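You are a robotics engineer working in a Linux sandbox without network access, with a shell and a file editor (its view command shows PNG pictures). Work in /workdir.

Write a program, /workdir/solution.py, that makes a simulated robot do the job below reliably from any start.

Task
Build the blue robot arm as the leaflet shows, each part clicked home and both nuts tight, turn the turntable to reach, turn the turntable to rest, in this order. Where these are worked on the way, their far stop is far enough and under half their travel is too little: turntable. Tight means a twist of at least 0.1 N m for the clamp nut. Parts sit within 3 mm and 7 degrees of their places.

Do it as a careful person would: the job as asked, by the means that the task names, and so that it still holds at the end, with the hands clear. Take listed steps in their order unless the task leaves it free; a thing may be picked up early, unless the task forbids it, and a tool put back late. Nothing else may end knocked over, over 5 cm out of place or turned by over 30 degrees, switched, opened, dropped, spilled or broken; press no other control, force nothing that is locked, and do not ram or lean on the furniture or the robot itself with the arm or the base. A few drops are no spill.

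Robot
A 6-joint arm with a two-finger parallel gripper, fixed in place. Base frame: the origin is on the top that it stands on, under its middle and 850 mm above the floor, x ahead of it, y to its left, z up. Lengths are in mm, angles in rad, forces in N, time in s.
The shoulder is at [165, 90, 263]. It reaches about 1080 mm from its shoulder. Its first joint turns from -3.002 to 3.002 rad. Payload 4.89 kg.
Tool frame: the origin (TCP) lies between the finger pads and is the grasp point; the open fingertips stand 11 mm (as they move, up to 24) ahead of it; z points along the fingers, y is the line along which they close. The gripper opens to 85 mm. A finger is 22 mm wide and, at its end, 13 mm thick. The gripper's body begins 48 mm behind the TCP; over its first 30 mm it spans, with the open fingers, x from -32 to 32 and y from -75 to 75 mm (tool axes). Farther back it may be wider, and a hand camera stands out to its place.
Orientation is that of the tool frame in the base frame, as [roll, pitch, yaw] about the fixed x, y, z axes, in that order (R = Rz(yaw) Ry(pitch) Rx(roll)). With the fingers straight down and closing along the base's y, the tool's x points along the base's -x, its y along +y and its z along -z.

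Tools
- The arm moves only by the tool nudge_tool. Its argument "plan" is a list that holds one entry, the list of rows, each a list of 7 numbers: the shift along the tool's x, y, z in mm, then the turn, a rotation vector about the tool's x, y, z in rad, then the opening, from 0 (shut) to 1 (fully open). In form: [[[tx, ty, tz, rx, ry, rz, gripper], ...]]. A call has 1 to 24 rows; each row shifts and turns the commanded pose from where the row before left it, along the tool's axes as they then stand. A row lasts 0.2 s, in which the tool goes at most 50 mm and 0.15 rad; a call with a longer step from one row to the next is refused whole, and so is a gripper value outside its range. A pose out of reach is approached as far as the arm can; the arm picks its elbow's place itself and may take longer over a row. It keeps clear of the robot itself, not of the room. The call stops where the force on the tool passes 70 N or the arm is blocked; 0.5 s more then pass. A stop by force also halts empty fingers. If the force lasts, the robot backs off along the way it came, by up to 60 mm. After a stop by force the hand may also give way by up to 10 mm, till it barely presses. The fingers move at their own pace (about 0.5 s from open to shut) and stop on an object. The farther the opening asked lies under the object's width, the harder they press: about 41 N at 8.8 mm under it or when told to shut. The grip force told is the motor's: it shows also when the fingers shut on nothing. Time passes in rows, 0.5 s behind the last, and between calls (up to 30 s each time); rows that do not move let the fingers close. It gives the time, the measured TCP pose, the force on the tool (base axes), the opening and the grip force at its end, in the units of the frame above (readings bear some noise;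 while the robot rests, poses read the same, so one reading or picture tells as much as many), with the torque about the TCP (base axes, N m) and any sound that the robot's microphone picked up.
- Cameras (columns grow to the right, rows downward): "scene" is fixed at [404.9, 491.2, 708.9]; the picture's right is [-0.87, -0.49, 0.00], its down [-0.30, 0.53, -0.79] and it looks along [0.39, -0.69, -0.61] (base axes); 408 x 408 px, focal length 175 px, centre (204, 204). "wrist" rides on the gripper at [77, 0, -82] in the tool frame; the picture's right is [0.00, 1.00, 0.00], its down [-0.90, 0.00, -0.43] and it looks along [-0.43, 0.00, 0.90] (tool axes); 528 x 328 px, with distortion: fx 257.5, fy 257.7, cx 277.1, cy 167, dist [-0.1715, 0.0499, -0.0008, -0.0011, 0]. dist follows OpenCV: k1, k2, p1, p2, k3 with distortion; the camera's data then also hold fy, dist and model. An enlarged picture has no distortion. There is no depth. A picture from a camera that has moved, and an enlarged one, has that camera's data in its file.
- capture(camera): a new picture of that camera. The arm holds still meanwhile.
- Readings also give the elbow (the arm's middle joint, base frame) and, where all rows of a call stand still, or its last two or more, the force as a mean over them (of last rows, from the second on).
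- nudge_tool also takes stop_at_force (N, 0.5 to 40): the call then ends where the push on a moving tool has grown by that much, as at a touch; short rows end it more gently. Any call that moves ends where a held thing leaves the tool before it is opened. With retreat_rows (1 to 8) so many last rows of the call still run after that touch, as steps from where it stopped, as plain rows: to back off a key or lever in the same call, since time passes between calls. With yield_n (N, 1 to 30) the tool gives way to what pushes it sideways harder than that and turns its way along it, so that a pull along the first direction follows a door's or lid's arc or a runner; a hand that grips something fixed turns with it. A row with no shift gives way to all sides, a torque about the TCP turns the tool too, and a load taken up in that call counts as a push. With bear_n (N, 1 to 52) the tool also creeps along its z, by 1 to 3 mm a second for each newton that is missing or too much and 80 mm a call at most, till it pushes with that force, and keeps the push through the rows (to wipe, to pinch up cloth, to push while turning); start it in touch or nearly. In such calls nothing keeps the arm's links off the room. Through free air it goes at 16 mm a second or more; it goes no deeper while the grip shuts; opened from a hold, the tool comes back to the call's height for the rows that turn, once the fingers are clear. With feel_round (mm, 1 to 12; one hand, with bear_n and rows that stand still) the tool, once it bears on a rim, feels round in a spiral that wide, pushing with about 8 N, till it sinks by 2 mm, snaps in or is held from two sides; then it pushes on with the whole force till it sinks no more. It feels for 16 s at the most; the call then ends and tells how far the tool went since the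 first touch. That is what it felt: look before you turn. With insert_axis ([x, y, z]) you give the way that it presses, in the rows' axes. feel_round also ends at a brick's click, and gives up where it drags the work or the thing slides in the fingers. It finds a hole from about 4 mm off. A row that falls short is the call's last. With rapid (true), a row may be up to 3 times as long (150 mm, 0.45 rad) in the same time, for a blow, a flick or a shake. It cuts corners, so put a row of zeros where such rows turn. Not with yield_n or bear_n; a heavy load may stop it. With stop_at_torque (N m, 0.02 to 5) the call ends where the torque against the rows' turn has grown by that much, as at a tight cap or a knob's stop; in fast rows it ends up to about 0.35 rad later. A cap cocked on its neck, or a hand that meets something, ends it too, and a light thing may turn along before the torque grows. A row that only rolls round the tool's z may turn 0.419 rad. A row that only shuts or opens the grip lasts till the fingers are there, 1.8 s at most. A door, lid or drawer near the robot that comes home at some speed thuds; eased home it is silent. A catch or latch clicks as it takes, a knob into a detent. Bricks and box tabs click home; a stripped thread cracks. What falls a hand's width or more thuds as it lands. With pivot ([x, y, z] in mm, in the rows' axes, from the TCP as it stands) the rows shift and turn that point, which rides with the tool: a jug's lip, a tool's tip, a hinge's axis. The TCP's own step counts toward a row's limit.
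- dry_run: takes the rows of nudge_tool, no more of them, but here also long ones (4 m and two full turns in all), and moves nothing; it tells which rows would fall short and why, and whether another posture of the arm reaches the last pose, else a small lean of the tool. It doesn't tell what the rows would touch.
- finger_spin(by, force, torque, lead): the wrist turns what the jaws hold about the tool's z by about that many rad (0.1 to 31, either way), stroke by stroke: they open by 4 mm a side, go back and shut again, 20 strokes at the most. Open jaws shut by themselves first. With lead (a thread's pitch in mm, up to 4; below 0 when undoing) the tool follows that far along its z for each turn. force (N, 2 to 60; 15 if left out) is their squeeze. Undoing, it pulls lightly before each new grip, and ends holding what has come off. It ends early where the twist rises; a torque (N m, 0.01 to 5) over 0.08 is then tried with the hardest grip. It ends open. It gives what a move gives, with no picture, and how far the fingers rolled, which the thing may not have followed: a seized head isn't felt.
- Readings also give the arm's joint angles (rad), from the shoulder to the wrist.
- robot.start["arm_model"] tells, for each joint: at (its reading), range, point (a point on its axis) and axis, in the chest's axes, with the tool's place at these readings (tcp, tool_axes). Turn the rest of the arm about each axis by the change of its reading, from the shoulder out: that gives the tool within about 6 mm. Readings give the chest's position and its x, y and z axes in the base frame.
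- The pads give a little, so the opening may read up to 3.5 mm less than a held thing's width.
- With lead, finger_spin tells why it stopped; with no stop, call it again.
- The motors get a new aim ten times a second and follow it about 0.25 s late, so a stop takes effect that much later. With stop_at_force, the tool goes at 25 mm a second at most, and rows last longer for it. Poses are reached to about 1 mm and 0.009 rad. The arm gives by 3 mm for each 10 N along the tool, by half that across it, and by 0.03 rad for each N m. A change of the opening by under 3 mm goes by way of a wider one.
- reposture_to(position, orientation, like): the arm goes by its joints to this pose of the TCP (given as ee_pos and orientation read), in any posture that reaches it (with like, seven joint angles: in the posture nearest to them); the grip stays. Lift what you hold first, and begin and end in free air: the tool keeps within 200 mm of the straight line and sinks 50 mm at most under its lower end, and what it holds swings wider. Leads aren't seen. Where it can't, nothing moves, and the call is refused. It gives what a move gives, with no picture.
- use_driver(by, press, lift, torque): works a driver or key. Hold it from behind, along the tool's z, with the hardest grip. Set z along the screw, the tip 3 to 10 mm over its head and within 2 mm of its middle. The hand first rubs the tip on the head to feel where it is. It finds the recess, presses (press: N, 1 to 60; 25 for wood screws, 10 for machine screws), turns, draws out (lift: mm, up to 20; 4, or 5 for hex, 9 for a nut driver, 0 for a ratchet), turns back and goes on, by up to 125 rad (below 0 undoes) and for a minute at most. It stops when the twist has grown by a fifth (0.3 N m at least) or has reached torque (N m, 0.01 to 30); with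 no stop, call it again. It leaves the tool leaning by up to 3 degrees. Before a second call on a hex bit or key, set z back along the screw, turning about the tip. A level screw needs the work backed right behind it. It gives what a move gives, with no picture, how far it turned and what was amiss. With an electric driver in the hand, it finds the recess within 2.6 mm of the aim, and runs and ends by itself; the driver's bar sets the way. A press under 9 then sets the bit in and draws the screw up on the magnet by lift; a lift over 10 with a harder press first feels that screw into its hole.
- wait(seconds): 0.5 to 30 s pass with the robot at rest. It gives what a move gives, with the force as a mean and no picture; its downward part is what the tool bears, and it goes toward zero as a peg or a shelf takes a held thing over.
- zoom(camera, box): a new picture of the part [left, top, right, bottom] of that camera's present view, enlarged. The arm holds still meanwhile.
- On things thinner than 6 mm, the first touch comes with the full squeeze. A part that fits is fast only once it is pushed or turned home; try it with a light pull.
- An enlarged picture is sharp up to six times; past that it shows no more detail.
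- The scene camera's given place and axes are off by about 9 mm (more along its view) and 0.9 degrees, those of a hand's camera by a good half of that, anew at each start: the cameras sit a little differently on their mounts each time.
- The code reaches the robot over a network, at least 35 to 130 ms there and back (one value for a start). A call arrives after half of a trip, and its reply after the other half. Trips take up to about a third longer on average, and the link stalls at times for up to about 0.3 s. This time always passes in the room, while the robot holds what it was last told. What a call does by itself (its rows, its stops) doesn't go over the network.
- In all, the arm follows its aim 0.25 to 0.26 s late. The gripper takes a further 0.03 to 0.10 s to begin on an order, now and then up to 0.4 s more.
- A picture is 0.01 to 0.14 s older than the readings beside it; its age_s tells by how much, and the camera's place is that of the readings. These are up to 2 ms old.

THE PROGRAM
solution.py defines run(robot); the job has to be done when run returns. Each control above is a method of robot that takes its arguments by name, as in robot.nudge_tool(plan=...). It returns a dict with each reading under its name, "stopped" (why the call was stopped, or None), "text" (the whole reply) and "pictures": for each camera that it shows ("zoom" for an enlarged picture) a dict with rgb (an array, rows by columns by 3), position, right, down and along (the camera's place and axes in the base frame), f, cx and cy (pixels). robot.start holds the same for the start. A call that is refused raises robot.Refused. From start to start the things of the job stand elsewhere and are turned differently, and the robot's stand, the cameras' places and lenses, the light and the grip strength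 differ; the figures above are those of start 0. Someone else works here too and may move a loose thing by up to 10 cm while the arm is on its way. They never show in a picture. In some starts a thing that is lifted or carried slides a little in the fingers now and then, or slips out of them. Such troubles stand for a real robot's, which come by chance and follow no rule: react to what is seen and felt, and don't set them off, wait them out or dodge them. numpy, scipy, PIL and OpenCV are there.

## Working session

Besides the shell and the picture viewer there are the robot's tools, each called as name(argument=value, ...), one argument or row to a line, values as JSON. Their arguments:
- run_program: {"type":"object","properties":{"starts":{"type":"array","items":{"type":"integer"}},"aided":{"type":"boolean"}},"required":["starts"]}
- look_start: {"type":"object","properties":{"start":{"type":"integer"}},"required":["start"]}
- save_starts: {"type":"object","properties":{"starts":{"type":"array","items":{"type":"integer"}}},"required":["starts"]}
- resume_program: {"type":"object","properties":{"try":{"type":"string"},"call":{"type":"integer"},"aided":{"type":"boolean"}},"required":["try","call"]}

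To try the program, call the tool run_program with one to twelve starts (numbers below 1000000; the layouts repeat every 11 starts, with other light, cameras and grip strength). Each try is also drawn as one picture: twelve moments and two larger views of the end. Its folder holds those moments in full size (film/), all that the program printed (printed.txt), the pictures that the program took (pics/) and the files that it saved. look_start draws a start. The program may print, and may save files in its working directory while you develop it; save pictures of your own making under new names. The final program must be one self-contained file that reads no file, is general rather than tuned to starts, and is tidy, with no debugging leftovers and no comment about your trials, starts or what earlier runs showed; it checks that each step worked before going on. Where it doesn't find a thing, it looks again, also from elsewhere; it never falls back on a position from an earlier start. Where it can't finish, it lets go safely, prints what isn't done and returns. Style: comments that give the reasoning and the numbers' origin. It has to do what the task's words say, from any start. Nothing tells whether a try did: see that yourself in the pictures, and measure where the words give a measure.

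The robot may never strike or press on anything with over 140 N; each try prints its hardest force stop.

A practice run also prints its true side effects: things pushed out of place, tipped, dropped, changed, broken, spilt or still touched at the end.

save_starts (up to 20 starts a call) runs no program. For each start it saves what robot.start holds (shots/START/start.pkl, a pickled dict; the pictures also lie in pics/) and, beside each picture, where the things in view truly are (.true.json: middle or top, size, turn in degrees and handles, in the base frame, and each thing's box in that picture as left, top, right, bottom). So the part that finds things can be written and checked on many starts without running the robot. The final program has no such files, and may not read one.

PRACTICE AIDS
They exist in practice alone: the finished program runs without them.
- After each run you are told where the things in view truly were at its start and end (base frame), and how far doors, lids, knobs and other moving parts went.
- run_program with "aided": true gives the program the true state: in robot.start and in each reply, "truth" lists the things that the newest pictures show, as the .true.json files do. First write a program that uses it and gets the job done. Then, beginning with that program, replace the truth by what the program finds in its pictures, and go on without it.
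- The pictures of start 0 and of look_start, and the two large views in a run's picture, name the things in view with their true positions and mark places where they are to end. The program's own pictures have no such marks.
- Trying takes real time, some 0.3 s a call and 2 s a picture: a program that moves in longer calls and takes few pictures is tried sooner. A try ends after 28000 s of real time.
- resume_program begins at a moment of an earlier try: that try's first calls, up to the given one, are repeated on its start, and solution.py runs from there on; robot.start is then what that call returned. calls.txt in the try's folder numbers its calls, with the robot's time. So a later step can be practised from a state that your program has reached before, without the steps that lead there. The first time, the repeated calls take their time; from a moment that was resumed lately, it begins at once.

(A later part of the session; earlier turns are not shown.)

```bash
cd /workdir && ls && wc -l src/*.py && cat runs/017_start0/log.txt | head -400
```

```text
all.png
all4.sh
cal.pkl
calib0.py
det0.png
det1.png
det10.png
det2.png
det3.png
det4.png
det5.png
det6.png
det7.png
det8.png
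det9.png
dev_fit.py
dev_fit1.py
dev_fit2.py
dev_models.py
dev_ortho.py
dv.py
e1.py
err0.pkl
err5.pkl
errs.py
fit1.pkl
fit2.pkl
lib.py
m.png
m1.png
m2.png
m3.png
mk.sh
mont.py
o1.txt
o2.txt
ov_bar.png
ov_base.png
ov_battery.png
ov_board.png
ov_clawservo.png
ov_clip.png
ov_elbow.png
ov_finger.png
ov_forearm.png
ov_nut.png
ov_plate.png
ov_shoulder.png
ov_table.png
ov_upper.png
pick.py
pics
pr.sh
pre.py
runs
scene0.pkl
scene1.pkl
scene10.pkl
scene2.pkl
scene3.pkl
scene4.pkl
scene5.pkl
scene6.pkl
scene7.pkl
scene8.pkl
scene9.pkl
sh2.py
sheet.py
shots
show_all.py
solution.py
src
start0
t1.py
t2.py
t3.py
t4.py
t5.py
t6.py
t7.py
t8.py
x1.py
x2.py
x_common.py
x_log.py
xc.py
xc2.py
   102 src/a_head.py
   122 src/b_solid.py
   350 src/c_vision.py
   208 src/d_kit.py
   181 src/e_arm.py
   255 src/f_bench.py
   367 src/g_plan.py
   502 src/h_job.py
  2087 total
  28 calibrated True [868.4 204.6   0. ][ 0.  0. -0.] [ 1.1  2.2 -2.8] [-3.6  9.  12.1]
  51   search 9 {'battery p': 0.35, 'control b': 0.43, 'shoulder ': 0.5, 'clamp bar': 0.61, 'left clam': 0.56, 'right cla': 0.47, 'upper arm': 0.58, 'elbow ser': 0.42, 'servo cli': 0.65, 'forearm': 0.4, 'claw plat': 0.52, 'claw serv': 0.49, 'green cla': 0.38, 'blue claw': 0.41}
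  51 == battery pack  rt 94 cpu 37
  81   examine 0.37 [918.4 -79.3   8. ][ 0.2 -0.4 81.4] moved 0.3 0.01 ['o1', 'o2']
  81   take w29.7+12 tip[ 4.  0. 15.] dir[ 0.3  0.  -1. ] lean 15 roll -1.8 cost 1.3 seat 
  96   holds w29.9 [0.  0.  0.2][ 0.  -0.1  0. ]
 102   regard kept 0.36 free 0.43 [-0.5 -0.3  1.9][-0.  -0.1 -0.1] SLIP 0.43 [-0.4 -0.3  1.9][-0.  -0.1 -0.1]
 102   track 0.46 [0.4 0.5 0. ][ 0.   0.  -0.1] angle 0.0 ['o3']
 108      nudge_ {'stop_at_force': 4} h=4.3 F [-0.2 -1.  -0.1] w29.9 ['stopped in row 6: force']
 114      nudge_ {'bear_n': 10} h=-1.1 F [0.1 0.  0.8] w29.9 ['the tool went since the first touch: [0.1, 0.0, -4.7]', 'heard: snap', 'stopped in row 3: it sank and bears again, or is held from two sides']
 114   home True [ 0.5  0.  -1.1][ 0.1  0.  -0.1]
 116   sits battery pack True 0.55 0.58 [-0.3 -0.2  0.5][-0.1  1.4  0.2] ['o4']
 116 == control board  rt 155 cpu 40
 124   examine 0.48 [995.4  20.8   0. ][ -0.    0.1 -62.2] moved 0.8 0.00 ['o5', 'o6']
 124   take w35.8+12 tip[0. 0. 6.] dir[ 0.3  0.  -1. ] lean 15 roll 1.0 cost 2.5 seat 
 138   holds w35.9 [0.1 0.  0.3][0.  0.1 0. ]
 143   regard kept 0.54 free 0.54 [ 0.5 -0.2  0.6][ 0.1  0.1 -0.1] 
 143   track 0.44 [ 0.  -0.2  0. ][0.  0.  0.1] angle 0.0 ['o7']
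 149      nudge_ {'stop_at_force': 4} h=-0.2 F [ 1.1 -0.4  0.7] w35.9 ['heard: snap', 'stopped in row 6: force']
 149   home True [ 0.2  0.1 -0.2][ 0.  -0.2  0.3]
 152   sits control board True 0.65 0.65 [-0.4 -0.1 -0.1][-0.2  0.3  0.1] ['o8']
 152 == shoulder servo  rt 195 cpu 43
 159   examine 0.56 [606.8  95.6   7.1][  12.9   -9.4 -144.5] moved 0.4 0.00 ['o9', 'o10']
 159   take w36.7+12 tip[15.  0. 13.] dir[ 0.  0. -1.] lean 16 roll 2.6 cost 3.3 seat 
 178   holds w37.9 [ 0.4  0.  -0.2][ 0.  -0.1  0. ]
 180      nudge_ {} h=36.3 F [-1.  -0.2  0.3] w0.0 ['stopped in row 3: the held thing left the tool']
 180   SETBACK it slipped out of the fingers
 180 == shoulder servo  rt 227 cpu 48
 187   examine 0.01 [613.9  91.    8.4][  16.9  -11.9 -135.1] moved 1.2 0.11 ['o11', 'o12']
 187   search 2 {'shoulder ': 0.0}
 206   search 2 {'shoulder ': 0.35, 'clamp bar': 0.22}
 241   examine 0.41 [655.2  65.4  33.6][-158.    -0.1  -79.1] moved 0.2 0.00 ['o13', 'o14']
 241   take w36.7+12 tip[8. 0. 7.] dir[-0.5  0.   0.9] lean 37 roll -2.3 cost 21.9 PARK 
 264   holds w38.2 [0.7 0.  0.4][ 0.  -0.4  0. ]
 270   regard kept 0.26 free 0.39 [-1.8  0.7  1.9][0.3 4.8 0.3] SLIP 0.40 [-3.3  0.8  1.9][0.2 4.8 0.3]
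 276   regard kept 0.46 free 0.47 [ 1.  -0.2 -1.1][ 0.   0.3 -0.1] 
 279      nudge_ {'stop_at_force': 3} h=-38.2 F [-0.2 -0.5 -0.3] w38.2 ['stopped in row 10: force']
 282 == shoulder servo  rt 383 cpu 118
 289   examine 0.45 [862.4   3.9  31.9][ -90.4  -74.7 -179.2] moved 1.3 0.00 ['o15', 'o16']
 289   take w36.7+12 tip[13.  0.  9.] dir[-0.7  0.  -0.7] lean 47 roll 0.9 cost 12.8 PARK 
 313   holds w38.0 [-0.3  0.  -0.1][0.  0.6 0. ]
 320   regard kept 0.22 free 0.23 [ 0.2 -0.   1.5][-0.1 -0.   0.2] SLIP 0.29 [ 2.9  0.4 -0.8][-0.1 -4.   0.3]
 322   regard kept 0.30 free 0.30 [-0.2 -0.1 -0.3][-0.1  0.2  0. ] 
 325      nudge_ {'stop_at_force': 3} h=-58.8 F [ 0.2 -1.   0.2] w38.0 ['stopped in row 10: force']
 328 == shoulder servo  rt 437 cpu 131
 335   examine 0.49 [875.2 -16.4   8. ][   0.1    0.  -119.9] moved 2.1 0.00 ['o17', 'o18']
 335   take w36.7+12 tip[15.  0. 13.] dir[ 0.  0. -1.] lean 0 roll 1.9 cost 4.6 seat 
 354   holds w38.2 [-0.2  0.   0.4][0.  0.3 0. ]
 360   regard kept 0.49 free 0.52 [ 1.2 -0.7  0.8][ 0.3 -0.1 -0.4] 
 360   track 0.63 [-0.4 -0.5  0. ][ 0.   0.  -0.2] angle -0.2 ['o19']
 366      nudge_ {'stop_at_force': 4} h=-0.1 F [ 3.   1.5 -1.6] w38.2 ['heard: snap', 'stopped in row 7: force']
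 366   home True [ 0.8  0.6 -0.1][ 0.2  0.1 -0. ]
 368   sits shoulder servo True 0.54 0.54 [ 0.  -0.1 -0.4][ 0.2 -0.1  0.5] ['o20']
 368 == clamp bar  rt 480 cpu 136
 375   examine 0.18 [740.4  66.6   8.1][  -0.1    0.1 -177.8] moved 2.4 0.01 ['o21', 'o22']
 375   search 2 {'clamp bar': 0.81}
 375   examine 0.81 [706.9  65.4   8.1][0.1 0.  1.8] moved 0.0 0.00 ['o23', 'o24']
 383   examine 0.72 [706.8  65.4   8.1][ 0.1 -0.1  1.8] moved 0.1 0.00 ['o25', 'o26']
 383   take w15.9+12 tip[10.  0.  3.] dir[ 0.  0. -1.] lean 0 roll -0.1 cost 2.0 seat 
 402   holds w16.0 [ 0.4  0.  -0.3][0.  0.1 0. ]
 406   regard kept 0.65 free 0.69 [-0.6 -0.4  1.8][-0.  -0.3 -0.3] 
 406   track 0.54 [-0.1  0.   0. ][0. 0. 0.] angle -0.2 ['o27']
 414      nudge_ {'stop_at_force': 4} h=0.2 F [0.2 0.1 1. ] w16.0 ['stopped in row 9: force']
 414   home True [ 0.  -0.2  0.2][  -0.2    0.  -179.8]
 416   sits clamp bar True 0.53 0.56 [-0.6 -0.8  1. ][0.1 1.1 0.2] ['o28']
 416 == left clamp nut  rt 531 cpu 144
 423   examine 0.55 [540.3   4.6   8. ][-0.2  0.1 -0.6] moved 0.1 0.07 ['o29', 'o30']
 423   take w16.7+12 tip[0. 0. 5.] dir[ 0.  0. -1.] lean 0 roll 0.0 cost 2.6 seat 
 438   holds w16.7 [ 0.3  0.  -0. ][0.  0.1 0. ]
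 442   regard kept 0.40 free 0.39 [-0.4 -0.1  1.1][-0.   1.4  0. ] 
 442   track 0.61 [ 0.2 -0.1  0. ][0.  0.  0.2] angle -0.0 ['o31']
 449      nudge_ {'stop_at_force': 3} h=5.3 F [0.6 1.4 0.1] w16.7 ['stopped in row 5: force']
 517      finger {} [834.2 220.4 127.2] F [ 0.4  0.1 -0.2] w25.7 ['fingers rolled: 21.293', 'strokes: 8']
 591      finger {} [834.4 220.5 125. ] F [-0.7  0.4 -0.3] w25.7 ['fingers rolled: 16.65', 'strokes: 8', 'stopped: the twist at the wrist rose to the torque asked for']
 594   sits left clamp nut True 0.39 0.42 [-0.2 -0.2 -1.1][-1.7  0.2  0.2] ['o32']
 594 == right clamp nut  rt 727 cpu 150
 606   examine 0.32 [1073.5  -26.6    0. ][-0.1  0.1 -3.9] moved 0.6 0.05 ['o33', 'o34']
 606   search 2 {'right cla': 0.33}
 606   take w16.7+12 tip[6. 0. 8.] dir[ 0.5  0.  -0.9] lean 30 roll -0.1 cost 11.3 PARK 
 628   holds w16.9 [ 0.2  0.  -0.5][0.  0.1 0. ]
 634   regard kept 0.56 free 0.57 [-0.4 -0.1 -0.2][ 0.   0.9 -0.1] 
 637      nudge_ {'stop_at_force': 3} h=-88.7 F [-0.4 -0.3  0.1] w16.9 ['stopped in row 10: force']
 640 == right clamp nut  rt 777 cpu 158
 647   examine 0.36 [668.3  25.7   8. ][  0.1  -0.  -92. ] moved 1.2 0.04 ['o35', 'o36']
 647   take w16.7+12 tip[0. 0. 5.] dir[ 0.  0. -1.] lean 0 roll 0.1 cost 2.6 seat 
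 663   holds w16.4 [-0.3  0.  -0.6][0.  0.3 0. ]
 668   regard kept 0.38 free 0.40 [-0.9 -0.3  1. ][-0.1  1.5  0. ] 
 668   track 0.48 [-0.4 -0.2  0. ][0.  0.  0.7] angle 0.7 ['o37']
 675      nudge_ {'stop_at_force': 3} h=5.2 F [-0.2 -0.8  0.7] w16.4 ['stopped in row 5: force']
 734      finger {} [902.  220.9 128.3] F [-0.3 -0.4 -0.1] w25.6 ['fingers rolled: 18.326', 'strokes: 7']
 800      finger {} [902.4 221.2 126.7] F [0.2 0.1 0.6] w25.6 ['fingers rolled: 18.85', 'strokes: 7']
 821      finger {} [902.4 221.5 126.8] F [-0.2 -0.2  1.2] w25.6 ['fingers rolled: 0.82', 'strokes: 2', 'stopped: the twist at the wrist rose to the torque asked for']
 823   sits right clamp nut True 0.49 0.48 [-0.2  0.1 -0.1][-0.9  1.2  0.3] ['o38']
 823 == upper arm  rt 1038 cpu 165
 830   examine 0.63 [452.1  28.9  11.8][ 89.9   0.1 152.8] moved 0.3 0.00 ['o39', 'o40']
 830   take w39.8+12 tip[-12.  -2. 106.] dir[ 0.  -0.7 -0.7] lean 45 roll -0.7 cost 5.7 seat 
 843   holds w40.0 [0.1 0.  0.5][0.  0.1 0. ]
 850   regard kept 0.67 free 0.71 [ 0.5 -0.3 -0. ][-0.   0.  -0.2] 
 850   track 0.54 [0.3 0.5 0. ][ 0.   0.  -0.2] angle 0.5 ['o41']
 858      nudge_ {'stop_at_force': 4} h=-0.2 F [ 1.   0.3 -2.3] w40.0 ['heard: snap', 'stopped in row 11: force']
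 858   home True [ 0.  -0.3 -0.2][-0.3 -0.3 -0.1]
 861   sits upper arm True 0.66 0.60 [ 0.   3.4 -0.2][ 0.8 -0.1  0.7] ['o42']
 861 == elbow servo  rt 1083 cpu 169
 868   examine 0.44 [601.6  -3.1   8. ][-0.   0.1 -5. ] moved 0.4 0.01 ['o43', 'o44']
 868   take w31.3+12 tip[ 0. 10. 11.] dir[ 0. -0. -1.] lean 0 roll 1.4 cost 2.9 seat 
 882   holds w32.1 [0.1 0.  0.8][0.  0.1 0. ]
 884      nudge_ {} h=-81.0 F [ 0.5 -0.1 -0.3] w0.0 ['stopped in row 3: the held thing left the tool']
 884   SETBACK it slipped out of the fingers
 884 == elbow servo  rt 1107 cpu 173
 890   examine 0.03 [626.9  36.9   6.4][-2.  -0.5 -5.3] moved 2.2 0.05 ['o45', 'o46']
 890   search 2 {'elbow ser': 0.5}
 890   examine 0.50 [592.2   5.1   8. ][  0.   -0.1 -27.1] moved 0.0 0.00 ['o47', 'o48']
 895   examine 0.45 [592.1   5.2   8. ][  0.1   0.  -27.1] moved 0.1 0.00 ['o49', 'o50']
 895   take w31.3+12 tip[ 0. 10. 11.] dir[ 0. -0. -1.] lean 0 roll -1.3 cost 4.4 seat 
 908   holds w32.1 [0.3 0.  0.2][ 0.  -0.1  0. ]
 913   regard kept 0.61 free 0.63 [-0.2  0.5  0.5][0.1 0.4 0.1] 
 913   track 0.62 [-0.7 -0.2  0. ][0.  0.  0.1] angle 0.7 ['o51']
 921      nudge_ {'stop_at_force': 4} h=-0.4 F [1.3 0.4 0.6] w32.1 ['heard: snap', 'stopped in row 7: force']
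 921   home True [ 0.2  0.3 -0.4][-0.2 -0.2 -0. ]
 924   sits elbow servo True 0.59 0.62 [ 0.   0.3 -0.4][-0.8 -0.3 -0. ] ['o52']
 924 == servo clip  rt 1153 cpu 179
 932   examine 0.70 [468.7 -48.3   4.4][  0.1 -10.4   8.9] moved 0.2 0.01 ['o53', 'o54']
 932   take w48.4+12 tip[ 0. -5. 11.] dir[ 0. -0. -1.] lean 10 roll 0.9 cost 1.1 seat 
 947   holds w48.8 [ 0.6  0.  -0.2][0. 0. 0.]
 956   regard kept 0.67 free 0.70 [ 0.8  0.5 -0.2][-0.5  1.5  0.2] 
 956   track 0.53 [-0. -0.  0.][ 0.   0.  -0.1] angle 0.6 ['o55']
 963      nudge_ {'stop_at_force': 4} h=-0.3 F [ 2.4  1.1 -1.2] w48.8 ['heard: snap', 'stopped in row 12: force']
 963   home True [ 0.5  0.4 -0.3][  0.    0.2 179.8]
 966   sits servo clip True 0.64 0.66 [-0.4  1.1 -0.1][1.9 0.6 0.2] ['o56']
 966 == forearm  rt 1209 cpu 189
 979   examine 0.37 [ 610.9 -100.2    0. ][ -0.1  -0.2 179.5] moved 0.6 0.00 ['o57', 'o58']
 979   take w13.8+12 tip[ 0.  0. 13.] dir[ 0.  0. -1.] lean 0 roll 2.7 cost 1.4 seat 
 994   holds w13.8 [-0.3  0.   0.3][ 0. -0.  0.]
1003   regard kept 0.07 free 0.42 [ 1.  -0.2  1.3][-0.1  0.5  0.2] SLIP 0.46 [ 1.1 -0.2  1.1][-0.   0.1  0.2]
1003   track 0.37 [-0.3 -0.1  0. ][ 0.   0.  -0.4] angle 0.1 ['o59']
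1012      nudge_ {'stop_at_force': 4} h=-1.6 F [ 0.1  1.1 -1.1] w13.8 ['heard: snap', 'stopped in row 11: force']
1012   home True [ 0.4  0.4 -1.6][ 0.2  0.1 -0.1]
1014   sits forearm True 0.51 0.53 [ 0.2  0.6 -0.1][ 0.3 -0.3 -0.1] ['o60']
1014 == claw plate  rt 1265 cpu 195
1022   examine 0.59 [837.5  56.6   8.1][0.1 0.1 2.9] moved 0.3 0.00 ['o61', 'o62']
1022   take w13.8+12 tip[ 0.  0. 10.] dir[ 0.  0. -1.] lean 0 roll -0.2 cost 0.8 seat 
1034   holds w14.1 [-0.5  0.  -0.8][0. 0. 0.]
1041   regard kept 0.53 free 0.53 [-0.1 -0.2 -0.3][0.3 0.1 0. ] 
1041   track 0.39 [0.2 0.3 0. ][ 0.   0.  -0.1] angle 0.0 ['o63']
1046      nudge_ {'stop_at_force': 4} h=12.4 F [-0.6 -0.3  0. ] w14.1 ['stopped in row 8: force']
1049      nudge_ {'bear_n': 6} h=-0.9 F [ 0.3 -1.1  1.3] w14.1 ['the tool went since the first touch: [-0.6, -0.5, -0.7]', 'heard: snap', 'stopped in row 3: it sank and bears again, or is held from two sides']
1049   home True [-0.2  0.6 -0.9][ 0.4  0.  -0.1]
1052   sits claw plate True 0.65 0.65 [-0.5 -0.  -0.7][-0.4  1.  -0.3] ['o64']
1052 == claw servo  rt 1312 cpu 198
1062   examine 0.60 [706.9 112.6   0.1][   0.1   -0.1 -155.9] moved 0.7 0.02 ['o65', 'o66']
1062   take w32.0+12 tip[-6.  0. 17.] dir[-0.5  0.  -0.9] lean 30 roll 2.6 cost 5.1 seat 
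1079   holds w32.0 [-0.2  0.  -0.4][ 0.  -0.1  0. ]
1088   regard kept 0.19 free 0.29 [ 1.4  0.1 -0.8][ 0.  -4.6 -0.3] SLIP 0.31 [-1.8 -0.2  6.2][ 0.1 -4.7 -0.1]
1088   track 0.58 [-0.1 -0.1  0. ][ 0.   0.  -0.1] angle -0.1 ['o67']
1091   regard kept 0.28 free 0.32 [ 1.2 -0.4 -1.8][ 0.1  0.2 -0.1] SLIP 0.33 [ 0.1 -0.4 -0.4][ 0.2  0.2 -0. ]
1091   track 0.60 [ 0.2 -0.4  0. ][ 0.  0. -0.] angle -0.1 ['o68']
1100      nudge_ {'stop_at_force': 4} h=-2.9 F [1.  0.9 0.5] w32.0 ['stopped in row 11: force']
1102      nudge_ {'bear_n': 6} h=-6.0 F [-0.2 -0.1  1.7] w32.0 ['the tool went since the first touch: [0.4, 0.0, -0.4]', 'heard: snap', 'stopped in row 3: it sank and bears again, or is held from two sides']
1102   home True [ 1.5 -0.1 -6. ][ 0.1 -0.4 -0. ]
1105   sits claw servo True 0.72 0.76 [-0.7  0.4 -0. ][-0.2  1.6 -0.5] ['o69']
1105 == green claw finger  rt 1370 cpu 209
1113   examine 0.38 [768.6 -14.4   8. ][-0.   0.2 -3.8] moved 1.0 0.01 ['o70', 'o71']
1113   take w9.2+12 tip[-19.  -8.   4.] dir[ 0.  0. -1.] lean 0 roll -0.6 cost 3.2 seat 
1126   holds w9.0 [-0.   0.  -0.3][-0.  0. -0.]
1130   regard kept 0.28 free 0.34 [-0.1 -0.7 -0.3][-0.2 -1.6  0.4] SLIP 0.34 [ 0.4 -0.7 -0.3][-0.2 -1.6  0.4]
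1130   track 0.38 [0.2 0.1 0. ][0.  0.  0.1] angle -0.0 ['o72']
1139      nudge_ {'stop_at_force': 4} h=0.4 F [0.2 0.6 0.5] w9.0 ['heard: snap', 'stopped in row 16: force']
1139   home True [0.1 0.8 0.4][ 0.2 -0.4  0.1]
1141   sits green claw finger True 0.54 0.58 [-0.1  0.7 -0.7][-0.2 -0.9 -0.1] ['o73']
1141 == blue claw finger  rt 1410 cpu 214
1149   examine 0.49 [795.3 -56.2   7.9][  0.   -0.3 131.1] moved 0.7 0.02 ['o74', 'o75']
1149   take w9.2+12 tip[-19.   8.   5.] dir[ 0. -0. -1.] lean 0 roll -2.1 cost 3.7 seat 
1164   holds w9.3 [-0.   0.   0.2][ 0.  -0.1  0. ]
1171   regard kept 0.49 free 0.52 [-0.4 -0.3 -0.7][ 0.3 -1.3 -0.2] 
1171   track 0.31 [-0.2  0.2  0. ][ 0.   0.  -0.2] angle -0.2 ['o76']
1182      nudge_ {'stop_at_force': 4} h=-1.3 F [-0.5  0.5  3.2] w9.3 ['heard: snap']
1182   home True [-0.7 -0.1 -1.3][-0.1  0.2 -0.4]
1184   sits blue claw finger True 0.58 0.60 [-0.2 -0.4 -0.5][ 0.5  0.9 -0.3] ['o77']
1193   track 0.49 [-0.1  0.3  0. ][0.  0.  0.5] angle -0.0 ['o78', 'o79']
1193   sits battery pack True 0.40 0.41 [-0.3  0.6 -0. ][ 1.9  1.6 -0.1] 
1193   sits control board True 0.42 0.43 [-0.4 -0.  -0.7][ 0.7 -0.1  0.5] 
1193   sits shoulder servo True 0.33 0.35 [ 0.1 -0.1 -1. ][0.3 0.1 0.5] 
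1193   sits clamp bar True 0.46 0.48 [ 0.2 -0.5 -0.1][ 1.5  0.2 -0. ] 
1193   sits left clamp nut True 0.28 0.29 [0.9 0.7 0.4][ 2.5 -2.8  1.2] 
1193   sits right clamp nut True 0.23 0.23 [0.1 0.4 0.1][ 0.2 -0.1 -0.4] 
1207   track 0.38 [-0.  -0.1  0. ][ 0.   0.  -0.5] angle -0.5 ['o80', 'o81']
1207   sits upper arm True 0.27 0.26 [ 1.2 -0.9 -0.7][-0.4 -0.6  0.3] 
1207   sits elbow servo True 0.21 0.24 [-0.7 -0.7 -2.5][-1.9  3.7  0.4] 
1207   sits servo clip True 0.64 0.71 [ 0.5 -0.7 -0.8][-0.5 -0.5  0.5] 
1207   sits forearm True 0.32 0.35 [-0.1 -0.1 -0.9][-0.4  0.6 -0.1] 
1207   sits claw plate True 0.40 0.39 [-0.2  0.1 -0.2][ 0.5 -0.5  0.2] 
1207   sits claw servo True 0.41 0.43 [-0.5  0.2  0.3][ 0.6  1.2 -0.8] 
1207   sits green claw finger True 0.42 0.42 [0.1 0.3 0.1][ 0.7 -0.4  0.4] 
1207   sits blue claw finger True 0.58 0.57 [-0.   0.1 -0.2][0.9 0.  0.6] 
1237      nudge_ {'stop_at_force': 4} [940.2 152.3 242.8] F [-1.4 -0.8 -0.6] w22.3 ['stopped in row 5: force']
1250   track 0.46 [-0.1 -0.6  0. ][ 0.  0. -1.] angle 119.2 ['o82', 'o83']
1250 turned True 119.2
1282      nudge_ {'stop_at_force': 4} [778.1 182.7 243. ] F [ 0.5 -4.   1. ] w22.2 ['stopped in row 7: force']
1291   track 0.39 [-0.4 -0.3  0. ][ 0.   0.  -0.7] angle -1.0 ['o84', 'o85']
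1291 turned True -1.0
1297 END rt 1562 cpu 241
```

```bash
cd /workdir && cat src/h_job.py
```

```text
# ---------------------------------------------------------------- the job

REACH = np.radians(120)       # the turntable's mark and far stop; REST is its other stop, at 0
PITCH = 0.8                   # of the M5 studs
NUT_TORQUE = 0.2              # N m: twice what counts as tight


class Job:
    def __init__(self, robot):
        self.arm, self.bench = Robot(robot), Bench()
        self.held = self.H = self.grip = None     # the part in the hand, its pose in the tool's frame, and the grasp's number
        self.reached = self.rested = False

    # ------------------------------------------------------------ moving

    def check_hold(self):
        part = self.held
        if part and (self.arm.width < part.grasps.width[self.grip] - 5 or "left the tool" in (self.arm.stopped or "")):
            part.T, self.held = self.bench.laid(part, (self.arm.T @ self.H)[:3, :3], self.arm.T[:3, 3]), None
            raise Setback("it slipped out of the fingers")

    def travel(self, goal):
        """Goes to a tool pose by a free way."""
        arm = self.arm
        if self.held:
            corners = apply(self.H, self.held.solid.corners)
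            boxes = np.vstack([swept(round(arm.width)), [[corners.min(0), corners.max(0)]]])
        else:
            boxes = swept(round(min(arm.width, arm.aim)), round(abs(arm.width - arm.aim)))
        stops = Space(self.bench, [self.held], arm.T[:3, 3]).route(arm.T, goal, boxes)
        if stops is None:
            raise Setback("no free way was found")
        for stop in stops:
            arrived = arm.move(stop)
            self.check_hold()
            if not arrived:
                raise Setback(f"the arm stopped on its way: {arm.stopped}")

    def visit(self, target, distance, rolls=(0,), acrosses=(0,), **wishes):
        """Brings the camera before a point; tells whether there is a free place for it."""
        T = Space(self.bench).stance(target, distance, rolls, acrosses, **wishes)
        if T is not None:
            self.arm.aim = FULL
            self.travel(T)
        return T is not None

    # ------------------------------------------------------------ looking

    def close_looks(self, target, size, distance=210):
        """Two views of a point along sight lines that lie well apart."""
        views, sight = [], None
        for _ in range(2):
            if any(self.visit(target, far, (0, 1.5, -1.5), (0, 0.45, -0.45), unlike=sight) for far in (distance, 1.5 * distance)):
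                views.append(self.arm.look(target, size))
                sight = target - views[-1].camera[:3, 3]
        if not views:
            raise Setback("the camera cannot be brought there")
        return views

    def find_base(self):
        """Finds the base by its blue turntable, from high over the bench ahead, then to either side."""
        arm, stand = self.arm, Solid(SHAPES["base"] + SHAPES["turntable"])
        arm.move(within_reach(raised(arm.T, max(0, 400 - arm.T[2, 3]))))
        for bearing in (0, -0.5, 0.5, -1, 1):
            outward = level(bearing)
            arm.move(tool_pose(FIRST_AXIS + 520 * outward + 250 * Z, 0.45 * outward - Z, 0))
            sketch = Sketch(arm.look(FIRST_AXIS + 720 * outward - 263 * Z, 2000, balance=True), 2.5)
            spots = [sketch.rays_end(seed, DECK) for seed in sketch.blobs("blue", 6000)]
            best = None, FAIR
            for spot in [spot for spot in spots if np.linalg.norm(spot - FIRST_AXIS) < 1200][:4]:
                view = arm.look(spot, 260, balance=True)
                sketch = Sketch(view, 1.5)
                guesses = [sketch.match(stand, planar(pose(sketch.rays_end(seed, DECK), turn * Z)))
                           for seed in sketch.blobs("blue", 7000) for turn in np.arange(0, 2 * np.pi, 0.06)]
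                if guesses:
                    T = max(guesses, key=lambda guess: guess[0])[1]
                    best = max(best, fit(stand, T, [view], (6, 3, 1.5), loose=(9, 9, 6, 0.015, 0.015, 0.1)), key=lambda entry: entry[1])
            if best[0] is not None:
                self.bench.set_stand(best[0], best[0])
                if self.calibrate(stand):
                    return
        raise Stuck("the base was not found")

    def calibrate(self, stand):
        """The camera sits up to a centimetre off its told place. Views of the base that differ in distance, in roll
        and in where it lies in the picture tell that from the base's own place."""
        target, views = self.bench.base[:3, 3] + 60 * Z, []
        for distance, roll, across in ((400, 0, 0), (270, 0, 0.55), (180, 0, 0), (270, 1.6, -0.5), (220, -1.6, 0), (270, -1.6, 0.5)):
            if self.visit(target, distance, (roll,), (across,)):
                views.append(self.arm.look(target, 140))
        if len(views) < 4:
            return False
        T, support = calibrate(stand, self.bench.base, views)
        self.bench.set_stand(T, T)
        return support > FAIR

    def bring_base_near(self):
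        """The nuts are spun with the hand upright, which the arm can do to 915 mm from its first axis. A base that
        stands too far off for that is slid nearer by its servo cradle (48 mm wide), though less than 5 cm."""
        arm, bench = self.arm, self.bench
        first = bench.base[:3, 3]
        inward = (FIRST_AXIS - first) * (1, 1, 0)
        way = min(44, np.linalg.norm(inward) - 845)
        if way < 20:
            return
        grips = [within_reach(bench.turntable @ pose((0, -3, 70.7 + fingertip(48)), axes(-Z, side * Y))) for side in SIDES]
        grip = min(grips, key=lambda T: abs(roll_of(T) + 0.5))
        arm.aim = 48 + ROOM
        self.travel(within_reach(raised(grip, 35)))
        if arm.move(grip, step=5, stop_at_force=6) or gap(arm.T, grip)[0] < 2:
            arm.open(0)
            start, goal = arm.T, shifted(arm.T, way * unit(inward))
            for _ in range(3):        # the arm gives by some mm under the 12 N that it takes
                if gap(arm.T, goal)[0] < 2 or not arm.move(goal, step=3, stop_at_force=30):
                    break
            moved = (arm.T[:3, 3] - start[:3, 3]) * (1, 1, 0)
            bench.set_stand(shifted(bench.base, moved), shifted(bench.turntable, moved))
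        self.let_go(48 + ROOM)
        if bench.track(self.close_looks(bench.base[:3, 3] + 40 * Z, 200, 280), True, (12, 6, 3, 1.5)) < FAIR:
            raise Stuck("the base was not seen again after sliding it nearer")

    def find_board(self):
        """The parts lie on and round a plywood board before the base."""
        bench, views = self.bench, []
        for x in (-180, -420, 120):
            if self.visit(apply(bench.base, (x, -200, 0)), 620):
                views.append(self.arm.look(apply(bench.base, (x, -200, 0)), 2000))
                score, T = bench.spot_board(views)
                if score > 0.6:
                    bench.board = T
                    return
        raise Stuck("the parts board was not found")

    def tiles(self, rings):
        """Views 230 x 370 mm large that overlap along the board: first of the board itself, then of what is round it."""
        bench, views = self.bench, []
        spots = [[(x, 0, 0) for x in range(-340, 341, 170)] + [(x, 0, 0.4) for x in range(255, -256, -170)],
                 [(x, y, 0) for y in (-190, 190) for x in range(-425, 426, 170)] + [(510, 0, 0), (-510, 0, 0)]]
        for x, y, across in itertools.chain(*spots[:rings]):
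            target = apply(bench.board, (x, y, 0))
            if self.visit(target, 400, acrosses=(across,)):
                views.append(self.arm.look(target, 230))
        return views

    def survey(self, views):
        """Brings what is known of the loose parts up to date with these views."""
        bench = self.bench
        for part in bench.loose():
            if part.T is not None and any(view.inside(view.project(part.middle)[0], 25) for view in views):
                T, support = bench.measure(part, part.T, views, (4, 2, 1.5))
                part.T = T if support > FAIR else None
        bench.search([part for part in bench.loose() if part.T is None], views)

    def locate(self, part):
        """Measures a part from close by. If it isn't where it was, it is sought round there, then farther and farther."""
        bench, last = self.bench, None if part.T is None else part.middle
        for rings in (None, 0, 1, 2, 2):
            if rings is not None:
                part.T = None
                if rings or last is not None:
                    self.survey(self.tiles(rings) if rings else self.close_looks(last * (1, 1, 0), 270, 330))
            if part.T is None:
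                continue
            seemed = part.middle
            views = self.close_looks(seemed, part.size)
            part.T, support = bench.examine(part, views)
            if support < SURE:
                T = part.T
                if bench.search([part], views)[part] > 1.1 * support:
                    T, support = bench.examine(part, views)
                part.T = T
            if support > 0.8 * SURE:
                return views if np.linalg.norm(part.middle - seemed) < 12 else self.locate(part)
            if rings is not None:
                part.not_at.append(seemed)
        part.T = None
        raise Stuck(f"the {part.name} was not found")

    def regard(self, view):
        """Sees whether the held part has slid or swung between the pads, and if so, where it is now."""
        arm, part = self.arm, self.held
        pads = arm.T @ pose(Z * (fingertip(arm.width) - 4))
        T, blockers = arm.T @ self.H, []
        _, kept = fit(part.solid, T, [view], (1.5, 1), blockers, (0.25, 0.25, 0.25, 0.004, 0.004, 0.004), pads)
        slips = [(0, 0)] if kept > SURE else itertools.product((0, 4, 9), (0, -0.2, 0.2, -0.45, 0.45))
        down = -Z + pads[2, 1] * pads[:3, 1]
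        P, support = max((fit(part.solid, shifted(about(pads[:3, 3], turn * pads[:3, 1]) @ T, far * down), [view], (4, 2, 1),
                              blockers, (3, 0.3, 3, 0.01, 0.15, 0.01), pads) for far, turn in slips), key=lambda entry: entry[1])
        if support > 1.15 * kept and support > FAIR:
            self.H = inv(arm.T) @ P
        return max(support, kept)

    def inspect(self):
        """Looks over all that has been built; what has come off counts as loose again. Tells whether all sits."""
        bench, fine = self.bench, True
        for carriers, low in ((("base", "turntable", "clamp bar"), True), (None, False)):
            parts = [part for part in bench.parts if part.seated and (part.carrier in carriers if low else part.T[2, 3] > 90
                                                                      and not part.threaded)]
            if not parts:
                continue
            corners = np.vstack([apply(part.T, part.solid.corners) for part in parts])
            views = self.close_looks((corners.min(0) + corners.max(0)) / 2, 0.7 * np.linalg.norm(np.ptp(corners, axis=0)) + 30, 300)
            bench.track(views, low, (10, 5, 2.5, 1.2))
            for part in parts:
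                carrier = part.carrier in ("base", "turntable") or bench.named(part.carrier).seated
                if not (carrier and bench.sits(part, views)):
                    part.seated = fine = False
        return fine

    # ------------------------------------------------------------ handling

    def take(self, part, step, views):
        """Grips a part as planned, after a last look from right before it."""
        arm, bench, grasps = self.arm, self.bench, part.grasps
        G, width = grasps.G[step.g], grasps.width[step.g]
        arm.aim = min(FULL, width + step.room)
        self.travel(drawn_back(step.T @ G, APPROACH))
        view = arm.look(part.middle, part.size)
        blockers = bench.things(but=[part])
        T, support = fit(part.solid, part.T, [view], (4, 2, 1.5), blockers, (4, 4, 0.05, 0.004, 0.004, 0.1))
        if support < 0.6 * FAIR or gap(T, part.T, part.solid.centre)[0] > 3 or (gap(T, part.T)[1] > 0.08 and not part.threaded):
            raise Setback("it no longer lies where it did")
        T, _ = fit(part.solid, part.T, views + [view], (1.5, 1), blockers, (1, 1, 0.05, 0.004, 0.004, 1e-3 if part.threaded else 0.03))
        part.T = T @ inv(part.T) @ step.T
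        goal = part.T @ G
        arm.settle(drawn_back(goal, 20), within=(0.6, 0.008))
        if arm.move(goal, step=4, stop_at_force=6) and gap(arm.T, goal)[0] > 0.7:
            arm.move(goal, stop_at_force=6)
        if gap(arm.T, goal)[0] > 2.5:
            arm.move(drawn_back(goal, APPROACH), step=10)
            raise Setback("the fingers met something on their way to it")
        arm.open(0)
        if not -4.5 < arm.width - width < 3:
            shut = arm.width
            self.let_go(width + step.room)
            raise Setback(f"the fingers shut to {shut:.0f} mm on it, not to {width:.0f}")
        # The pads centre and align the part; only its place between them is left as it was.
        off = inv(arm.T) @ goal
        self.held, self.grip, self.H = part, step.g, pose(off[:3, 3] * (1, 0, 1), rotvec(off) * Y) @ inv(G)
        if step.twist:
            self.let_go(width + ROOM)
        else:
            arm.move(raised(arm.T, 35), step=10)
            self.check_hold()

    def let_go(self, opening):
        arm = self.arm
        if self.held:
            self.held.T, self.held = arm.T @ self.H, None
        arm.open(min(FULL, opening))
        arm.move(within_reach(drawn_back(arm.T, APPROACH)), step=8)

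    def park(self, planner):
        """Puts the held part down on the board."""
        arm, part = self.arm, self.held
        for _ in range(3):
            H, T = self.H, planner.parking(self.grip, self.H)
            if T is None:
                raise Setback("there is no room to put it down")
            self.travel(raised(T @ inv(H), 20))
            self.regard(arm.look(apply(arm.T @ H, part.solid.centre), part.size))
            if np.all(np.less(gap(H, self.H, part.solid.centre), (2, 0.05))):
                break
        self.lower(20 + 4)

    def lower(self, by):
        """Lowers the held part till it touches, by this much at most, and lets it go."""
        arm, width = self.arm, self.held.grasps.width[self.grip]
        arm.move(raised(arm.T, -by), step=2.5, stop_at_force=3)
        self.let_go(width + ROOM)

    def insert(self, planner):
        """Brings the held part over its seat, lines it up by one picture of both, and puts it home."""
        arm, bench, part = self.arm, self.bench, self.held
        way_round, width = inv(planner.seat) @ planner.at_seat(self.grip)[0], part.grasps.width[self.grip]

        def goal(height):
            return raised(bench.seat_of(part) @ way_round @ inv(self.H), height)

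        for _ in range(4):
            self.travel(goal(part.depth + HOVER))
            aim = goal(0)
            view = arm.look(bench.seat_of(part)[:3, 3] + (part.depth + 10) * Z, max(110, part.size + 20))
            self.regard(view)
            support = bench.track([view], "only" if part.carrier == "base" else False, blockers=[(part.solid, arm.T @ self.H)])
            if support < FAIR:
                bench.track([view], "only" if part.carrier == "base" else False, (12, 6, 3, 1.5), [(part.solid, arm.T @ self.H)])
            if np.any(np.greater(gap(aim, goal(0)), (3, 0.06))):
                if Space(bench, [part], goal(0)[:3, 3]).grip_cost(goal(0), width, TIGHT, part.depth + 3) == np.inf:
                    raise Setback("it has slid in the fingers so that they would be in the way")
                continue
            arm.settle(goal(part.depth + 3), self.H[:3, 3], (0.35, 0.006))
            self.check_hold()
            if self.screw_on() if part.threaded else self.press_home():
                self.let_go(width + TIGHT)
                part.T, part.seated = bench.seat_of(part), True
                if not bench.sits(part, [arm.look(part.middle, part.size)]) and not self.inspect():
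                    raise Setback("it is not seen in its seat")
                return
            arm.move(raised(arm.T, part.depth + 6 - self.height()), step=3, stop_at_force=12)
            self.check_hold()
        raise Setback("it did not go into its seat")

    def height(self):
        """Of the held part over its seat."""
        return (self.arm.T @ self.H)[2, 3] - self.bench.seat_of(self.held)[2, 3]

    def bear(self, force, **options):
        """Pushes straight down with this force."""
        self.arm.send([self.arm.T] * 3, bear_n=force, insert_axis=[float(v) for v in -self.arm.T[2, :3]], **options)
        self.check_hold()

    def press_home(self):
        """Lowers the held part to a touch, then feels it in and pushes till it clicks. Tells whether it is home."""
        arm, part = self.arm, self.held
        overhang = np.linalg.norm((self.bench.seat_of(part) - self.bench.turntable)[:2, 3]) > 60 and part.carrier != "base"
        arm.has_heard("snap")
        touched = not arm.move(raised(arm.T, -self.height() - 4), step=1.5 if overhang else 2.5, stop_at_force=4)
        self.check_hold()
        # Out on the forearm, more than 12 N could tip the base, which weighs little more than that.
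        for force in (6, 9, 12) if overhang else (10, 15, 22):
            if arm.has_heard("snap") or (not part.clicks and touched and self.height() < 1.5):
                return True
            if not touched or self.height() < -5:
                return False
            self.bear(force, feel_round=2)
        return arm.has_heard("snap") or (not part.clicks and self.height() < 1.5)

    def screw_on(self):
        """Sets the held nut on its stud and spins it down, clockwise from above, till it is tight."""
        arm = self.arm
        # The thread takes it 4.4 mm over the bar; on the stud's end it would stand 6.2 mm over it.
        touched = not arm.move(raised(arm.T, 1.5 - self.height()), step=1.5, stop_at_force=3)
        self.check_hold()
        if not touched:
            return False
        if self.height() > 5.6:
            self.bear(5, feel_round=2)
        part, width = self.held, self.held.grasps.width[self.grip]
        part.T, self.held = arm.T @ self.H, None      # from here on the fingers keep letting go of it
        for _ in range(6):                            # it takes 6 turns, and a call makes 2
            text = arm.call("finger_spin", by=31, force=15, torque=NUT_TORQUE, lead=PITCH)["text"]
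            if "rose to the torque" in text:
                return True
        self.let_go(width + ROOM)
        raise Setback("it did not come tight")

    # ------------------------------------------------------------ building

    def plan(self, part, straight=True):
        """A planner and its first step for a part; the step is None if there is no way."""
        planner = Planner(self.bench, part)
        steps = (planner.first_step(straight, twist) for twist in (0, 0.35, -0.35, 0.7, -0.7))
        return planner, next(filter(None, steps), None)

    def handle(self, part, straight=True):
        """Takes a part one step on: into its seat, if that is allowed and can be done in one go."""
        views = self.locate(part)
        planner, step = self.plan(part, straight)
        if step is None:
            return self.make_room(part)
        try:
            self.take(part, step, views)
            if self.held and step.straight:
                self.insert(planner)
            elif self.held:
                self.park(planner)
        except Setback as setback:
            if "no longer lies" not in str(setback):
                part.grasps.spurn(step.g)
            raise

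    def make_room(self, part):
        """Moves the nearest loose part that can be moved away from one that cannot be taken."""
        def distance(other):
            return other.solid.distance(apply(inv(other.T) @ part.T, part.solid.skin[::9])).min()

        for other in sorted((other for other in self.bench.loose() if other is not part and other.T is not None), key=distance):
            if distance(other) < 40 and self.plan(other, False)[1]:
                return self.handle(other, False)
        raise Setback("no grip on it was found")

    def next_part(self):
        """The part to handle next and whether it is to go into its seat. Before the forearm reaches out over the
        bench, the parts that would then be hard to get at are moved."""
        part, *later = self.bench.loose()
        if part.name == "forearm":
            for other in later:
                if other.T is not None and not other.cleared:
                    other.cleared = True
                    step = Planner(self.bench, other, self.bench.to_come(other), later[:later.index(other)] + [part]).first_step()
                    if (step is None or step.cost > AGAIN + 4) and apply(inv(self.bench.base), other.middle)[0] < 40:
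                        return other, False
        return part, True

    def recover(self):
        """After a setback: gets the hand empty and free, and what is known up to date."""
        arm, part = self.arm, self.held
        if part:
            try:
                self.park(Planner(self.bench, part))
            except Setback:
                self.put_aside()
        elif arm.aim < arm.width:
            arm.open(min(FULL, arm.width + TIGHT))
        if arm.has_heard("pop"):
            self.inspect()

    def put_aside(self):
        """Sets the held part down as it hangs, on the emptiest spot of the board."""
        if self.held:
            arm, part = self.arm, self.held
            spot = Space(self.bench, [part]).spots(part)[0]
            self.travel(within_reach(pose(spot + 150 * Z, arm.T[:3, :3])))
            self.lower(apply(arm.T @ self.H, part.solid.corners)[:, 2].min() - BOARD[2] + 3)

    def build(self):
        tries = collections.Counter()
        while self.bench.loose() or not self.inspect():
            part, straight = self.next_part()
            tries[part] += 1
            if tries[part] > 14:
                raise Stuck(f"the {part.name} could not be put in")
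            try:
                self.handle(part, straight)
                if self.arm.has_heard("pop"):
                    self.inspect()
            except Setback as setback:
                print(f"{part.name}: {setback}")
                with contextlib.suppress(Setback):
                    self.recover()

    # ------------------------------------------------------------ the turntable

    def astride(self, turned, lean, side):
        """The tool pose with the fingers on either side of the forearm's beam, 12 mm down, at this turntable angle."""
        bench = self.bench
        beam = bench.base @ pose(turn=turned * Z) @ inv(bench.turntable) @ bench.named("forearm").T
        z = unit(np.tan(lean) * unit((bench.base[:3, 3] - FIRST_AXIS) * (1, 1, 0)) - Z)
        return pose(apply(beam, (-56, 0, 10)) - z * fingertip(22), axes(z, side * beam[:3, 0]))

    def turn_to(self, goal):
        """Leads the built arm round to one of its stops between loose fingers, which put no twist on its joints."""
        arm, bench = self.arm, self.bench
        start, way = bench.turned, 1 if goal else -1
        for lean, side in itertools.product(np.arange(0, 0.6, 0.1), SIDES):
            poses = [self.astride(turned, lean, side) for turned in np.linspace(-0.25, REACH + 0.25, 14)]
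            if (all(links(T) is not None and links(drawn_back(T, APPROACH)) is not None for T in poses)
                    and abs(np.diff([roll_of(T) for T in poses])).max() < 1):
                break
        else:
            raise Stuck("the forearm cannot be reached all the way round")
        arm.aim = 22
        self.travel(drawn_back(self.astride(start, lean, side), APPROACH))
        if arm.move(self.astride(start, lean, side), step=3, stop_at_force=4):
            # The beam lags the fingers by about 0.07 rad. The last stretch goes at 3 mm a second, so as to touch gently.
            near = goal - way * 0.08
            if way * (near - start) > 0:
                arm.follow([self.astride(a, lean, side) for a in np.linspace(start, near, 2 + int(abs(near - start) / 0.04))], stop_at_force=7)
            else:
                near = start
            if not arm.stopped:
                arm.follow([self.astride(a, lean, side) for a in np.arange(near, goal + way * 0.2, way * 0.007)], stop_at_force=4)
            arm.move(self.astride(goal, lean, side), step=2)
            bench.set_stand(bench.base, bench.base @ pose(turn=goal * Z))
        arm.move(drawn_back(arm.T, APPROACH), step=8)
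        views = self.close_looks(apply(bench.turntable, (-60, 0, 120)), 300, 380)
        bench.track(views, True, (12, 6, 3, 1.5))
        return abs(bench.turned - goal) < 0.03

    def do(self):
        self.find_base()
        self.bring_base_near()
        self.find_board()
        views = self.tiles(1)
        self.bench.fit_board(views)
        self.survey(views)
        del views
        self.build()
        self.reached = any(self.turn_to(REACH) for _ in range(3))
        self.rested = any(self.turn_to(0) for _ in range(3))

    def finish(self):
        """Leaves the hand empty, open and clear of the work, and tells what is not done."""
        with contextlib.suppress(Setback):
            self.put_aside()
        if self.bench.base is not None and not self.held:
            with contextlib.suppress(Setback):
                self.visit(apply(self.bench.base, (-220, -220, 0)), 420)
        undone = ([f"the {part.name} is not in" for part in self.bench.loose()]
                  + ["the turntable was not turned to REACH"] * (not self.reached)
                  + ["the turntable was not turned back to REST"] * (not self.rested))
        print("Not done: " + "; ".join(undone) + "." if undone else "The arm is built, and was turned to REACH and back to REST.")


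def run(robot):
    job = Job(robot)
    try:
        job.do()
    except (Stuck, Setback, robot.Refused) as trouble:
        print(f"Giving up: {trouble}.")
    job.finish()
```

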